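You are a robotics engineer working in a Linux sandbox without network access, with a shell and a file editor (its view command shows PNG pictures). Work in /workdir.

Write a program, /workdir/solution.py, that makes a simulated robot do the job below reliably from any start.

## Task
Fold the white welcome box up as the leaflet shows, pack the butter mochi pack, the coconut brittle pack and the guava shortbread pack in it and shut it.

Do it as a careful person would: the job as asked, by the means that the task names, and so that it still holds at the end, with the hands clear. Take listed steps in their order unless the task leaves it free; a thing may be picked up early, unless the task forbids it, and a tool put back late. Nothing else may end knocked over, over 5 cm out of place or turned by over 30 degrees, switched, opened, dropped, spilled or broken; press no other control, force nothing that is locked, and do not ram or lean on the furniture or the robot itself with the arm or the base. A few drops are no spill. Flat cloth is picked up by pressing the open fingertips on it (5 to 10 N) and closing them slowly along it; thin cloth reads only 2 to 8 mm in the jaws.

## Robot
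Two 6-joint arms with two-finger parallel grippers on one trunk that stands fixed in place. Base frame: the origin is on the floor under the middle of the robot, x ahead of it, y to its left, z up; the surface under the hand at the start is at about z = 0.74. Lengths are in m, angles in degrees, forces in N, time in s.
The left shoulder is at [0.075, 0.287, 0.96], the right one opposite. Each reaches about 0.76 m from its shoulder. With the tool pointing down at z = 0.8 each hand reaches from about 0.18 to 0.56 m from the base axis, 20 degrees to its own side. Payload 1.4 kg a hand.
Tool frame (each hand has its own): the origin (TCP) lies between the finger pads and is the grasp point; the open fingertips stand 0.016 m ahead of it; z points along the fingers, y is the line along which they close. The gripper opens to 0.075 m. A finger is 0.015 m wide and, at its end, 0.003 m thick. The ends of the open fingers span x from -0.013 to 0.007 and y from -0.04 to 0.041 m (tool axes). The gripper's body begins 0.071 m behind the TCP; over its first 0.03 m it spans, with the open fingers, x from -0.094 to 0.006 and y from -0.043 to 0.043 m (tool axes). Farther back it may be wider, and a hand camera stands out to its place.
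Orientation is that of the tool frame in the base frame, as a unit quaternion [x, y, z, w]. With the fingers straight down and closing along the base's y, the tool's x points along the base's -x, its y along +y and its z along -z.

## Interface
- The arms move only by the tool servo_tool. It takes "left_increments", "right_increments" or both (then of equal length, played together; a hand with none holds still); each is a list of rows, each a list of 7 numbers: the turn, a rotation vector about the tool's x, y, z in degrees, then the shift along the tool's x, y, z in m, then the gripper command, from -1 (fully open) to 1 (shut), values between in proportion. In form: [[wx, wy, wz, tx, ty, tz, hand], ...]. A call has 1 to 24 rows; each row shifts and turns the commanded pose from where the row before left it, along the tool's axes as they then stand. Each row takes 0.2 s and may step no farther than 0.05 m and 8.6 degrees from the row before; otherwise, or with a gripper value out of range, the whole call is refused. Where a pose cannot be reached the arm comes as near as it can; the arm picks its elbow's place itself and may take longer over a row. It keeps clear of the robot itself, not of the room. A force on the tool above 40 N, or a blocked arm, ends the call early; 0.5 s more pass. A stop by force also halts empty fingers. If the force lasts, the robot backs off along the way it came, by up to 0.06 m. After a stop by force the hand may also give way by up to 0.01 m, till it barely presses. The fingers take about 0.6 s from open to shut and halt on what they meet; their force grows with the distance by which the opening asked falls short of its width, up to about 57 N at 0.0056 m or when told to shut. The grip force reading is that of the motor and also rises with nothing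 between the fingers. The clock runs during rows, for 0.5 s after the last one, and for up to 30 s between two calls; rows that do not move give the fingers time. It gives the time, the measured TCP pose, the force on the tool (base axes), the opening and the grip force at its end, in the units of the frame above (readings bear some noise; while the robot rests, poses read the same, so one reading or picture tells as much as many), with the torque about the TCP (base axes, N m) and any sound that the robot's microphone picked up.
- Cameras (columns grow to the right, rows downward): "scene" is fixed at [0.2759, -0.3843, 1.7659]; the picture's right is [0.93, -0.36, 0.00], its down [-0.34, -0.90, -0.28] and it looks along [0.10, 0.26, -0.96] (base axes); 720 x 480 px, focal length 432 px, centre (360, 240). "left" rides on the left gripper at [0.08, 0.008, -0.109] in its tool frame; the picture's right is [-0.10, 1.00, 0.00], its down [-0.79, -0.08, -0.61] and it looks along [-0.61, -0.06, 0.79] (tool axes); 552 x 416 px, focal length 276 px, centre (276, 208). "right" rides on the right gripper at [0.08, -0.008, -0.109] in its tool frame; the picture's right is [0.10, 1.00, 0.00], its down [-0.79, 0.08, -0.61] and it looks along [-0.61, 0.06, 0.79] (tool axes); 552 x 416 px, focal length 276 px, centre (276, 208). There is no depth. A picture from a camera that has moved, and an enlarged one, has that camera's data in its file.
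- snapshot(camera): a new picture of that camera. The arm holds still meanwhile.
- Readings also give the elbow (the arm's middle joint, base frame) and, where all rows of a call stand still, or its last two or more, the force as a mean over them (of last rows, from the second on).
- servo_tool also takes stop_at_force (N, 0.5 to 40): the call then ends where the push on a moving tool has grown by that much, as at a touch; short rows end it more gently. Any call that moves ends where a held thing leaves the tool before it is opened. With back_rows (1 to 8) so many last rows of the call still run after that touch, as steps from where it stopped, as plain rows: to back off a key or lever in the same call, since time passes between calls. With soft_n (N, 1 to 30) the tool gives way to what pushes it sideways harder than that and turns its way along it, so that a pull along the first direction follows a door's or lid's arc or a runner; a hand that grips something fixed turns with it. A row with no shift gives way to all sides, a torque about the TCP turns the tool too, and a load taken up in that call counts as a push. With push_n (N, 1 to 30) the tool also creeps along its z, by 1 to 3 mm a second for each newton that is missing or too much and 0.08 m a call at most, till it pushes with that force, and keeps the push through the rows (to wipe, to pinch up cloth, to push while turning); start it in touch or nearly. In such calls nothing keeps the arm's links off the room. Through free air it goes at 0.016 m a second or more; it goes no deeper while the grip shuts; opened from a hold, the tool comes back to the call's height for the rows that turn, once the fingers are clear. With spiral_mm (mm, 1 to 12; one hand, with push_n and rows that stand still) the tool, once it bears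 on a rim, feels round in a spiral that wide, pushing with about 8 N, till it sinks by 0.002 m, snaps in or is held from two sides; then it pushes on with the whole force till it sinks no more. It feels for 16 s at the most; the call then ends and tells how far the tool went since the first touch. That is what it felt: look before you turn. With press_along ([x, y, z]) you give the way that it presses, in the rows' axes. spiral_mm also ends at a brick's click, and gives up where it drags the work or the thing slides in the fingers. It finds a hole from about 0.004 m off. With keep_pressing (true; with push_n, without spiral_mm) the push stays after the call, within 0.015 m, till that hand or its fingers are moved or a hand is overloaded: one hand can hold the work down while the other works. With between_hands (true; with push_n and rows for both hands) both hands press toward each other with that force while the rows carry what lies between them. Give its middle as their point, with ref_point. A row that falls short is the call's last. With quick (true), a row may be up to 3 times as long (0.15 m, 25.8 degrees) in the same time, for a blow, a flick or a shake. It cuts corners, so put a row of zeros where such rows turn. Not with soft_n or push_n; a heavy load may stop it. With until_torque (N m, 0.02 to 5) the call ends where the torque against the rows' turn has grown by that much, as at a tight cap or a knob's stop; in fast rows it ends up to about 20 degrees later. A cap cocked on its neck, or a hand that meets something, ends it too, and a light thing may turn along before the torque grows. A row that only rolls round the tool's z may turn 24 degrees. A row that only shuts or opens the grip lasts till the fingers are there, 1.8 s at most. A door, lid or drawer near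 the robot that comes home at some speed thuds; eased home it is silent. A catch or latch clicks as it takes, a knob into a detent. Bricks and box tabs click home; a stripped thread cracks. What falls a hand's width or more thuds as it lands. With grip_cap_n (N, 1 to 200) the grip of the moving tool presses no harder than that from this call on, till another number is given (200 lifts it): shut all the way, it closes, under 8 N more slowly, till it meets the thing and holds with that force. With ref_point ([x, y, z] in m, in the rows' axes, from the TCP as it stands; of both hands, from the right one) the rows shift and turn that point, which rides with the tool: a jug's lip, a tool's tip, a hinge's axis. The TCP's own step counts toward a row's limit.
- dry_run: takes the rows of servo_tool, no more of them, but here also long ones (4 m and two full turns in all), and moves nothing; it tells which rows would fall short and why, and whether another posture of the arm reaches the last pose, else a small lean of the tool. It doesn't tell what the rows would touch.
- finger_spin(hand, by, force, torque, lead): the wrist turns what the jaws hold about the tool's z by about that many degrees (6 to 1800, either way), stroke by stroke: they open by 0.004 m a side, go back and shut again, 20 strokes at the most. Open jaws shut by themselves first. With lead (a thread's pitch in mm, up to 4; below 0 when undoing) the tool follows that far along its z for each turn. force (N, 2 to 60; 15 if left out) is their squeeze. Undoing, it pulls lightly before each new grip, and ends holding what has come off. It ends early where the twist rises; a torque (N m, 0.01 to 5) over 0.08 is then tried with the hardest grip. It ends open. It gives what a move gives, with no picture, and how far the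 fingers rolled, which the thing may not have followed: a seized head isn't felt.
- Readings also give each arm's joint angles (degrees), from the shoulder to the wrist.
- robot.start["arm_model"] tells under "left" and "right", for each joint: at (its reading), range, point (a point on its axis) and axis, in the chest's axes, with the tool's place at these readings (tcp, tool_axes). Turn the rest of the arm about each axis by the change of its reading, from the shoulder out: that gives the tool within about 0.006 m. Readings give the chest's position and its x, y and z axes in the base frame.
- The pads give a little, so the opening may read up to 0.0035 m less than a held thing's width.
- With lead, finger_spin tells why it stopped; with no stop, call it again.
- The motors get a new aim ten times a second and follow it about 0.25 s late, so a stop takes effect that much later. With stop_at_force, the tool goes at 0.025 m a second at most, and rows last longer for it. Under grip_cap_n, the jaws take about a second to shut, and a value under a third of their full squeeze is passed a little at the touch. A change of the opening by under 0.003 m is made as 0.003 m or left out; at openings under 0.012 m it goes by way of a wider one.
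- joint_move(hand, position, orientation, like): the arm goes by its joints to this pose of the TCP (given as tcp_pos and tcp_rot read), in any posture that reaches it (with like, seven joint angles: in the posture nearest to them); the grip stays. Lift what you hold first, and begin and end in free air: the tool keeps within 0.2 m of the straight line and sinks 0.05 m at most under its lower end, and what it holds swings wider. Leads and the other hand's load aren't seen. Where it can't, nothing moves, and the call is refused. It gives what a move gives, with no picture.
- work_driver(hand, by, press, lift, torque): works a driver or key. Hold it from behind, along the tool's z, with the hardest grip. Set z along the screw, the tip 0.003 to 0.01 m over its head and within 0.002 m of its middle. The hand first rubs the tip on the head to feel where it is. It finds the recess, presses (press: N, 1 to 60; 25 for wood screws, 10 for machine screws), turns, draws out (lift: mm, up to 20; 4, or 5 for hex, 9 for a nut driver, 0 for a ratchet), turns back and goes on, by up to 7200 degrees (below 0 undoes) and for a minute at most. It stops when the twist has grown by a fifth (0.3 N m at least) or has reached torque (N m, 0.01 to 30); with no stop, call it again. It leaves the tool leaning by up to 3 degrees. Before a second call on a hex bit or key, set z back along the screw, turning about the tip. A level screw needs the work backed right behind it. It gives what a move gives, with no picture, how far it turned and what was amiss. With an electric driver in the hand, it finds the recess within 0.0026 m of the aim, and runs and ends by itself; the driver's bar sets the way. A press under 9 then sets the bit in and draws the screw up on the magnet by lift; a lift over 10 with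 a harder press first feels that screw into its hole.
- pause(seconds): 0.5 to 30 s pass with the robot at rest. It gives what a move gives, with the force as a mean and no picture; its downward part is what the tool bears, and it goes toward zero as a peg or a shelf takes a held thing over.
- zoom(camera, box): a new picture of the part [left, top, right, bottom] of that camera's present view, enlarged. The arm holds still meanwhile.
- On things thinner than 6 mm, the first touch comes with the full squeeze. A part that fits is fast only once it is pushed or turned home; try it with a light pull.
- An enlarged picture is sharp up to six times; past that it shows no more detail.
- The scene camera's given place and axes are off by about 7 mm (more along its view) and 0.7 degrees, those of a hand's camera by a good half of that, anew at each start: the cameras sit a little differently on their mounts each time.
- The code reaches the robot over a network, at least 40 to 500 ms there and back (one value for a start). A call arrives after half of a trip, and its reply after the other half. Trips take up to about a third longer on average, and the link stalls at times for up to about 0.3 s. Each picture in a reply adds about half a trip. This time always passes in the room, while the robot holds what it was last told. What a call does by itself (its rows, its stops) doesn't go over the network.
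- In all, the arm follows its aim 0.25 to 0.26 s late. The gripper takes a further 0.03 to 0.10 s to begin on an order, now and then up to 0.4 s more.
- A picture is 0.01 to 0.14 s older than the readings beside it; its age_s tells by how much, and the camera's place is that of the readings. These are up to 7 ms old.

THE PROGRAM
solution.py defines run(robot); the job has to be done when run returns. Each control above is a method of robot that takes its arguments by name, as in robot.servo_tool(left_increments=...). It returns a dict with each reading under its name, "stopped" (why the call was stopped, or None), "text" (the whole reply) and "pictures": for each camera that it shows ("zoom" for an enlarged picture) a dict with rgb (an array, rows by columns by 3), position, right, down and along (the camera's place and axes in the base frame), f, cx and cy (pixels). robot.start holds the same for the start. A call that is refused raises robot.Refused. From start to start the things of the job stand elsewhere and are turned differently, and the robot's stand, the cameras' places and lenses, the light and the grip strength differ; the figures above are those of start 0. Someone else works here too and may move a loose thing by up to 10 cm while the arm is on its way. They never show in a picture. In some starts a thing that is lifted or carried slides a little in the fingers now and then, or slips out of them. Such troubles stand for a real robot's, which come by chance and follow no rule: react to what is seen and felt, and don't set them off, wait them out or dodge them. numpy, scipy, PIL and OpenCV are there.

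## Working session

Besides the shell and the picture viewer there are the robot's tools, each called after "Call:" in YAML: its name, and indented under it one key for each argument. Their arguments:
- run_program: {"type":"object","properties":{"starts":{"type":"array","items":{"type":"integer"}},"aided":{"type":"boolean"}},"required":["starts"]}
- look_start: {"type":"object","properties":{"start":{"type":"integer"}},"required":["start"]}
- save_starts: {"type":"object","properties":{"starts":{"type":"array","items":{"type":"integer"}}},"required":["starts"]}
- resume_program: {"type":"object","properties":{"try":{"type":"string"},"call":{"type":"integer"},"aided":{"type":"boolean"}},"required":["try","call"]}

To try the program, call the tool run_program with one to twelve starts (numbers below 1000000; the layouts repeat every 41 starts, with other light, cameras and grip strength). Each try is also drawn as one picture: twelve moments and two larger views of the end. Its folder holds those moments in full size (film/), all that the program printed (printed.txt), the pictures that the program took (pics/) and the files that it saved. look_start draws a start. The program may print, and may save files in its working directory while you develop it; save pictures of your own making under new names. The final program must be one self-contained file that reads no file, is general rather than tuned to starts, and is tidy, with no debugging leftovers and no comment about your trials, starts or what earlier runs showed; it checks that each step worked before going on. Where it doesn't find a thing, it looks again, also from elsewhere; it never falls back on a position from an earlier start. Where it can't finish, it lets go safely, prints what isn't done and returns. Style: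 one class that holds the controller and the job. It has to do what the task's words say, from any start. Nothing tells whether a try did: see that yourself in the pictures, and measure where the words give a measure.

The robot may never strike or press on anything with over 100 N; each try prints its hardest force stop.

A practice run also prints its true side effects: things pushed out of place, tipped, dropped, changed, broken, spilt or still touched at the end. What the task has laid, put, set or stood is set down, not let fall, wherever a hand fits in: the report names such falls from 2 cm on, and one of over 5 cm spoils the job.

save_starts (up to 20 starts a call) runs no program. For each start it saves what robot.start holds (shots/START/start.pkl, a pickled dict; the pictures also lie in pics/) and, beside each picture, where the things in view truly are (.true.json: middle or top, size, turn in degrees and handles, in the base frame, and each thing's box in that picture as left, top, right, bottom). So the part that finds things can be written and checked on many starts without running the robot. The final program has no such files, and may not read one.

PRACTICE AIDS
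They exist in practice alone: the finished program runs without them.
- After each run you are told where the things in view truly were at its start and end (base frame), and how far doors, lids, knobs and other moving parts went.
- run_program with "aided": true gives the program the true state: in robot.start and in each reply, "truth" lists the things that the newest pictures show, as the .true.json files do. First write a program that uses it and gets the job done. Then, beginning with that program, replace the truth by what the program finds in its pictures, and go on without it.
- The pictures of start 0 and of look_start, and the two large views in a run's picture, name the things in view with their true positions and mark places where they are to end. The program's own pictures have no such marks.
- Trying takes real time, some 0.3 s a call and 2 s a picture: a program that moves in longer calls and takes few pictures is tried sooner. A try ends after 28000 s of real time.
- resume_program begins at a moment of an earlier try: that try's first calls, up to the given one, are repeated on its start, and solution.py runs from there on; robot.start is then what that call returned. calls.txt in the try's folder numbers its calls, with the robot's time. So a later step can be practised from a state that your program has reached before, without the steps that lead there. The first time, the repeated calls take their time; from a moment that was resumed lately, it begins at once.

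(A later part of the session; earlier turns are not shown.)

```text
start 139: the program ran to its end; ended at 2136 s after 1328 calls; force stops 1, the hardest at 40 N; side effects: none; picture: runs/127_start139/film.png
truly, at the start (base frame, m): white welcome box middle [0.419, -0.211, 0.741], turned 161.0 degrees; butter mochi pack middle [0.37, 0.08, 0.751], turned 145.0 degrees; white welcome box inside top [0.418, -0.213, 0.743], turned 161.0 degrees; coconut brittle pack middle [0.505, 0.145, 0.749], turned -81.0 degrees; guava shortbread pack middle [0.532, 0.058, 0.75], turned -108.0 degrees; white welcome box right side middle [0.315, -0.174, 0.741], turned to 0.0 degrees (shut 90.0, open 0.0); white welcome box right front ear middle [0.354, -0.063, 0.741], turned to -0.0 degrees (shut 90.0, open 0.0); white welcome box front wall middle [0.458, -0.102, 0.741], turned to -0.0 degrees (shut 90.0, open 0.0); white welcome box right back ear middle [0.276, -0.283, 0.741], turned to 0.0 degrees (shut 90.0, open 0.0); white welcome box wall top middle [0.467, -0.076, 0.741], turned to -0.0 degrees (shut 90.0, open 0.0); white welcome box inner wall middle [0.476, -0.051, 0.741], turned to 0.0 degrees (shut 90.0, open 0.0); white welcome box back wall middle [0.38, -0.32, 0.741], turned to -0.0 degrees (shut 90.0, open 0.0); white welcome box left side middle [0.523, -0.248, 0.741], turned to 0.0 degrees (shut 90.0, open 0.0); white welcome box left front ear middle [0.562, -0.137, 0.741], turned to -0.0 degrees (shut 90.0, open 0.0); white welcome box right lid wing middle [0.248, -0.394, 0.741], turned to 0.0 degrees (shut 90.0, open 0.0); white welcome box left back ear middle [0.485, -0.356, 0.741], turned to 0.0 degrees (shut 90.0, open 0.0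)
truly, at the end (base frame, m): white welcome box middle [0.444, -0.085, 0.741], turned -177.0 degrees; butter mochi pack middle [0.435, -0.04, 0.754], turned 93.0 degrees; white welcome box inside top [0.444, -0.086, 0.743], turned -177.0 degrees; coconut brittle pack middle [0.442, -0.084, 0.752], turned -88.0 degrees; guava shortbread pack middle [0.445, -0.134, 0.753], turned -87.0 degrees; white welcome box right back ear middle [0.389, -0.176, 0.765], turned to 89.5 degrees (shut 90.0, open 0.0); white welcome box back wall middle [0.448, -0.177, 0.766], turned to 87.5 degrees (shut 90.0, open 0.0); white welcome box right lid wing middle [0.365, -0.092, 0.77], turned to 98.1 degrees (shut 90.0, open 0.0); white welcome box right side middle [0.358, -0.088, 0.766], turned to 90.7 degrees (shut 90.0, open 0.0); white welcome box left back ear middle [0.507, -0.17, 0.765], turned to 89.4 degrees (shut 90.0, open 0.0); white welcome box lid middle [0.444, -0.092, 0.788], turned to 93.4 degrees (shut 90.0, open 0.0); red syrup bottle middle [0.56, -0.665, 0.803], turned -94.0 degrees
truly, parts that move: white welcome box right side turns from 90 (shut) to 0 (open) degrees: 0 at the start, 0 to 160.3 on the way, 90.7 at the end; white welcome box right front ear turns from 90 (shut) to 0 (open) degrees: -0 at the start, -76.7 to 151.2 on the way, 89.6 at the end; white welcome box front wall turns from 90 (shut) to 0 (open) degrees: -0 at the start, -0 to 91 on the way, 89.4 at the end; white welcome box right back ear turns from 90 (shut) to 0 (open) degrees: 0 at the start, -76.7 to 158 on the way, 89.5 at the end; white welcome box wall top turns from 90 (shut) to 0 (open) degrees: -0 at the start, -0 to 98.2 on the way, 92.7 at the end; white welcome box inner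 wall turns from 90 (shut) to 0 (open) degrees: 0 at the start, 0 to 110 on the way, 86.4 at the end; white welcome box back wall turns from 90 (shut) to 0 (open) degrees: -0 at the start, -2.1 to 90.5 on the way, 87.5 at the end; white welcome box left side turns from 90 (shut) to 0 (open) degrees: 0 at the start, 0 to 161.6 on the way, 90.3 at the end
The box is folded, packed and shut.

start 140: the program ran to its end; ended at 2043 s after 1355 calls; force stops 0; side effects: none; picture: runs/127_start140/film.png
truly, at the start (base frame, m): white welcome box middle [0.413, -0.199, 0.741], turned -176.0 degrees; butter mochi pack middle [0.333, 0.187, 0.751], turned -90.0 degrees; white welcome box inside top [0.413, -0.201, 0.743], turned -176.0 degrees; coconut brittle pack middle [0.354, 0.084, 0.749], turned -101.0 degrees; guava shortbread pack middle [0.502, 0.138, 0.75], turned -32.0 degrees; white welcome box right front ear middle [0.295, -0.089, 0.741], turned to -0.0 degrees (shut 90.0, open 0.0); white welcome box inner wall middle [0.402, -0.029, 0.741], turned to 0.0 degrees (shut 90.0, open 0.0); white welcome box right side middle [0.303, -0.206, 0.741], turned to 0.0 degrees (shut 90.0, open 0.0); white welcome box wall top middle [0.404, -0.056, 0.741], turned to -0.0 degrees (shut 90.0, open 0.0); white welcome box front wall middle [0.406, -0.083, 0.741], turned to -0.0 degrees (shut 90.0, open 0.0); white welcome box right back ear middle [0.31, -0.321, 0.741], turned to 0.0 degrees (shut 90.0, open 0.0); white welcome box left front ear middle [0.516, -0.075, 0.741], turned to -0.0 degrees (shut 90.0, open 0.0); white welcome box back wall middle [0.42, -0.314, 0.741], turned to -0.0 degrees (shut 90.0, open 0.0); white welcome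 box left side middle [0.523, -0.192, 0.741], turned to 0.0 degrees (shut 90.0, open 0.0); white welcome box leaflet middle [0.704, 0.026, 0.873], turned -90.0 degrees; white welcome box right lid wing middle [0.327, -0.434, 0.741], turned to 0.0 degrees (shut 90.0, open 0.0)
truly, at the end (base frame, m): white welcome box middle [0.443, -0.086, 0.741], turned 177.0 degrees; butter mochi pack middle [0.442, -0.044, 0.754], turned -95.0 degrees; white welcome box inside top [0.443, -0.088, 0.743], turned 177.0 degrees; coconut brittle pack middle [0.441, -0.088, 0.752], turned -95.0 degrees; guava shortbread pack middle [0.435, -0.138, 0.753], turned -94.0 degrees; white welcome box right back ear middle [0.379, -0.171, 0.766], turned to 89.4 degrees (shut 90.0, open 0.0); white welcome box back wall middle [0.438, -0.178, 0.766], turned to 87.5 degrees (shut 90.0, open 0.0); red syrup bottle middle [0.51, -0.615, 0.803], turned -94.0 degrees; white welcome box left back ear middle [0.497, -0.177, 0.765], turned to 89.5 degrees (shut 90.0, open 0.0); white welcome box right lid wing middle [0.363, -0.086, 0.768], turned to 98.3 degrees (shut 90.0, open 0.0); white welcome box right side middle [0.356, -0.081, 0.766], turned to 89.9 degrees (shut 90.0, open 0.0); blue syrup bottle middle [0.51, -0.697, 0.803], turned -87.0 degrees; white welcome box lid middle [0.443, -0.093, 0.786], turned to 94.6 degrees (shut 90.0, open 0.0)
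truly, parts that move: white welcome box right front ear turns from 90 (shut) to 0 (open) degrees: -0 at the start, -74.7 to 153.5 on the way, 89.6 at the end; white welcome box inner wall turns from 90 (shut) to 0 (open) degrees: 0 at the start, 0 to 110.4 on the way, 86.7 at the end; white welcome box right side turns from 90 (shut) to 0 (open) degrees: 0 at the start, 0 to 159.6 on the way, 89.9 at the end; white welcome box wall top turns from 90 (shut) to 0 (open) degrees: -0 at the start, -0.1 to 98.4 on the way, 92.5 at the end; white welcome box front wall turns from 90 (shut) to 0 (open) degrees: -0 at the start, -0 to 91.1 on the way, 89.4 at the end; white welcome box right back ear turns from 90 (shut) to 0 (open) degrees: 0 at the start, -74.6 to 158.4 on the way, 89.4 at the end; white welcome box left front ear turns from 90 (shut) to 0 (open) degrees: -0 at the start, -75.1 to 160.7 on the way, 89.6 at the end; white welcome box back wall turns from 90 (shut) to 0 (open) degrees: -0 at the start, -0.6 to 90.6 on the way, 87.5 at the end
The box is folded, packed and shut.

start 141: the program ran to its end; ended at 2140 s after 1261 calls; force stops 0; side effects: none; picture: runs/127_start141/film.png
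truly, at the start (base frame, m): white welcome box middle [0.485, -0.26, 0.741], turned 156.0 degrees; butter mochi pack middle [0.436, 0.08, 0.751], turned -96.0 degrees; white welcome box inside top [0.484, -0.262, 0.743], turned 156.0 degrees; coconut brittle pack middle [0.638, 0.009, 0.749], turned 23.0 degrees; guava shortbread pack middle [0.444, -0.002, 0.75], turned 90.0 degrees; white welcome box right back ear middle [0.337, -0.32, 0.741], turned to 0.0 degrees (shut 90.0, open 0.0); white welcome box right side middle [0.384, -0.215, 0.741], turned to 0.0 degrees (shut 90.0, open 0.0); white welcome box back wall middle [0.437, -0.366, 0.741], turned to -0.0 degrees (shut 90.0, open 0.0); white welcome box right lid wing middle [0.299, -0.428, 0.741], turned to 0.0 degrees (shut 90.0, open 0.0); white welcome box right front ear middle [0.432, -0.108, 0.741], turned to -0.0 degrees (shut 90.0, open 0.0); white welcome box lid middle [0.392, -0.467, 0.741], turned to 0.0 degrees (shut 90.0, open 0.0); white welcome box front wall middle [0.532, -0.155, 0.741], turned to -0.0 degrees (shut 90.0, open 0.0); white welcome box wall top middle [0.543, -0.13, 0.741], turned to -0.0 degrees (shut 90.0, open 0.0); white welcome box left back ear middle [0.538, -0.411, 0.741], turned to 0.0 degrees (shut 90.0, open 0.0); white welcome box left side middle [0.585, -0.306, 0.741], turned to 0.0 degrees (shut 90.0, open 0.0); white welcome box inner wall middle [0.554, -0.105, 0.741], turned to 0.0 degrees (shut 90.0, open 0.0)
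truly, at the end (base frame, m): white welcome box middle [0.439, -0.139, 0.741], turned -180.0 degrees; butter mochi pack middle [0.436, -0.09, 0.754], turned -88.0 degrees; white welcome box inside top [0.439, -0.14, 0.743], turned -180.0 degrees; coconut brittle pack middle [0.437, -0.137, 0.752], turned 92.0 degrees; guava shortbread pack middle [0.438, -0.188, 0.753], turned 91.0 degrees; white welcome box right back ear middle [0.38, -0.227, 0.766], turned to 89.4 degrees (shut 90.0, open 0.0); white welcome box back wall middle [0.44, -0.231, 0.766], turned to 87.3 degrees (shut 90.0, open 0.0); white welcome box right lid wing middle [0.36, -0.143, 0.773], turned to 98.0 degrees (shut 90.0, open 0.0); white welcome box right side middle [0.352, -0.139, 0.766], turned to 89.5 degrees (shut 90.0, open 0.0); white welcome box left back ear middle [0.499, -0.227, 0.765], turned to 89.5 degrees (shut 90.0, open 0.0); white welcome box lid middle [0.439, -0.146, 0.792], turned to 91.3 degrees (shut 90.0, open 0.0); white welcome box left lid wing middle [0.519, -0.142, 0.773], turned to 97.8 degrees (shut 90.0, open 0.0); white welcome box right front ear middle [0.381, -0.051, 0.766], turned to 89.6 degrees (shut 90.0, open 0.0); white welcome box left side middle [0.525, -0.138, 0.766], turned to 91.3 degrees (shut 90.0, open 0.0)
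truly, parts that move: white welcome box right back ear turns from 90 (shut) to 0 (open) degrees: 0 at the start, -76.8 to 157.3 on the way, 89.4 at the end; white welcome box right side turns from 90 (shut) to 0 (open) degrees: 0 at the start, 0 to 160.3 on the way, 89.5 at the end; white welcome box back wall turns from 90 (shut) to 0 (open) degrees: -0 at the start, -0.2 to 90.6 on the way, 87.3 at the end; white welcome box right lid wing turns from 90 (shut) to 0 (open) degrees: 0 at the start, 0 to 170.7 on the way, 98 at the end; white welcome box right front ear turns from 90 (shut) to 0 (open) degrees: -0 at the start, -76.8 to 152.9 on the way, 89.6 at the end; white welcome box lid turns from 90 (shut) to 0 (open) degrees: 0 at the start, -0.8 to 92 on the way, 91.3 at the end; white welcome box front wall turns from 90 (shut) to 0 (open) degrees: -0 at the start, -0 to 90.7 on the way, 89.4 at the end; white welcome box wall top turns from 90 (shut) to 0 (open) degrees: -0 at the start, -0 to 97.6 on the way, 92.3 at the end
The box is folded, packed and shut.
```

```bash
cd /workdir; cmp solution.py dev/final_v14.py && echo same; ls runs/127_start130/film; cat > dev/t_ends.py <<'E'
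import sys,glob,cv2,numpy as np
ims=[]
for d in sorted(glob.glob('/workdir/runs/%s_start*'%sys.argv[1])):
    f=sorted(glob.glob(d+'/film/*.png'))[-1]
    im=cv2.resize(cv2.imread(f),(480,320),interpolation=cv2.INTER_AREA)
    cv2.putText(im,d.split('_')[-1],(4,312),0,0.6,(0,255,255),2); ims.append(im)
while len(ims)%4: ims.append(ims[0]*0)
cv2.imwrite('/workdir/pics/t.png',np.vstack([np.hstack(ims[i:i+4]) for i in range(0,len(ims),4)]))
E
python dev/t_ends.py 127
```

```text
same
00_0s.png
01_56s.png
02_113s.png
03_188s.png
04_298s.png
05_460s.png
06_742s.png
07_912s.png
08_1129s.png
09_1392s.png
10_1712s.png
11_2103s.png
```

View /workdir/pics/t.png

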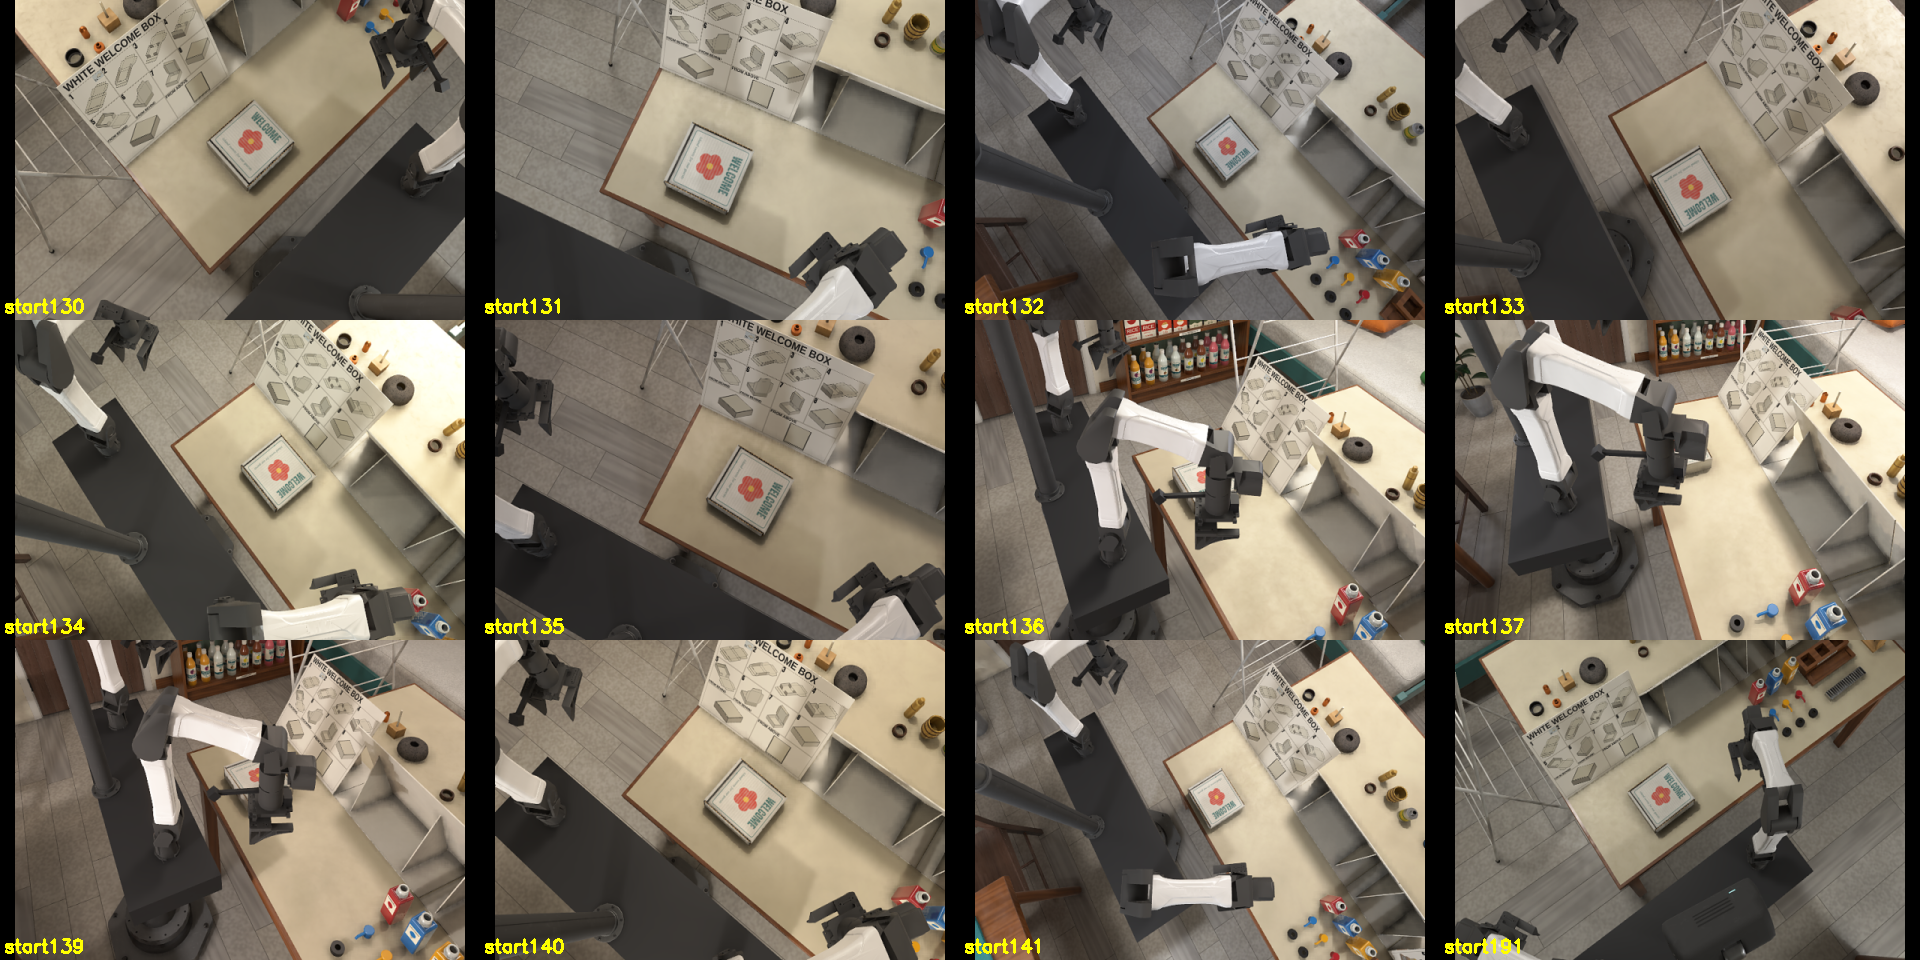

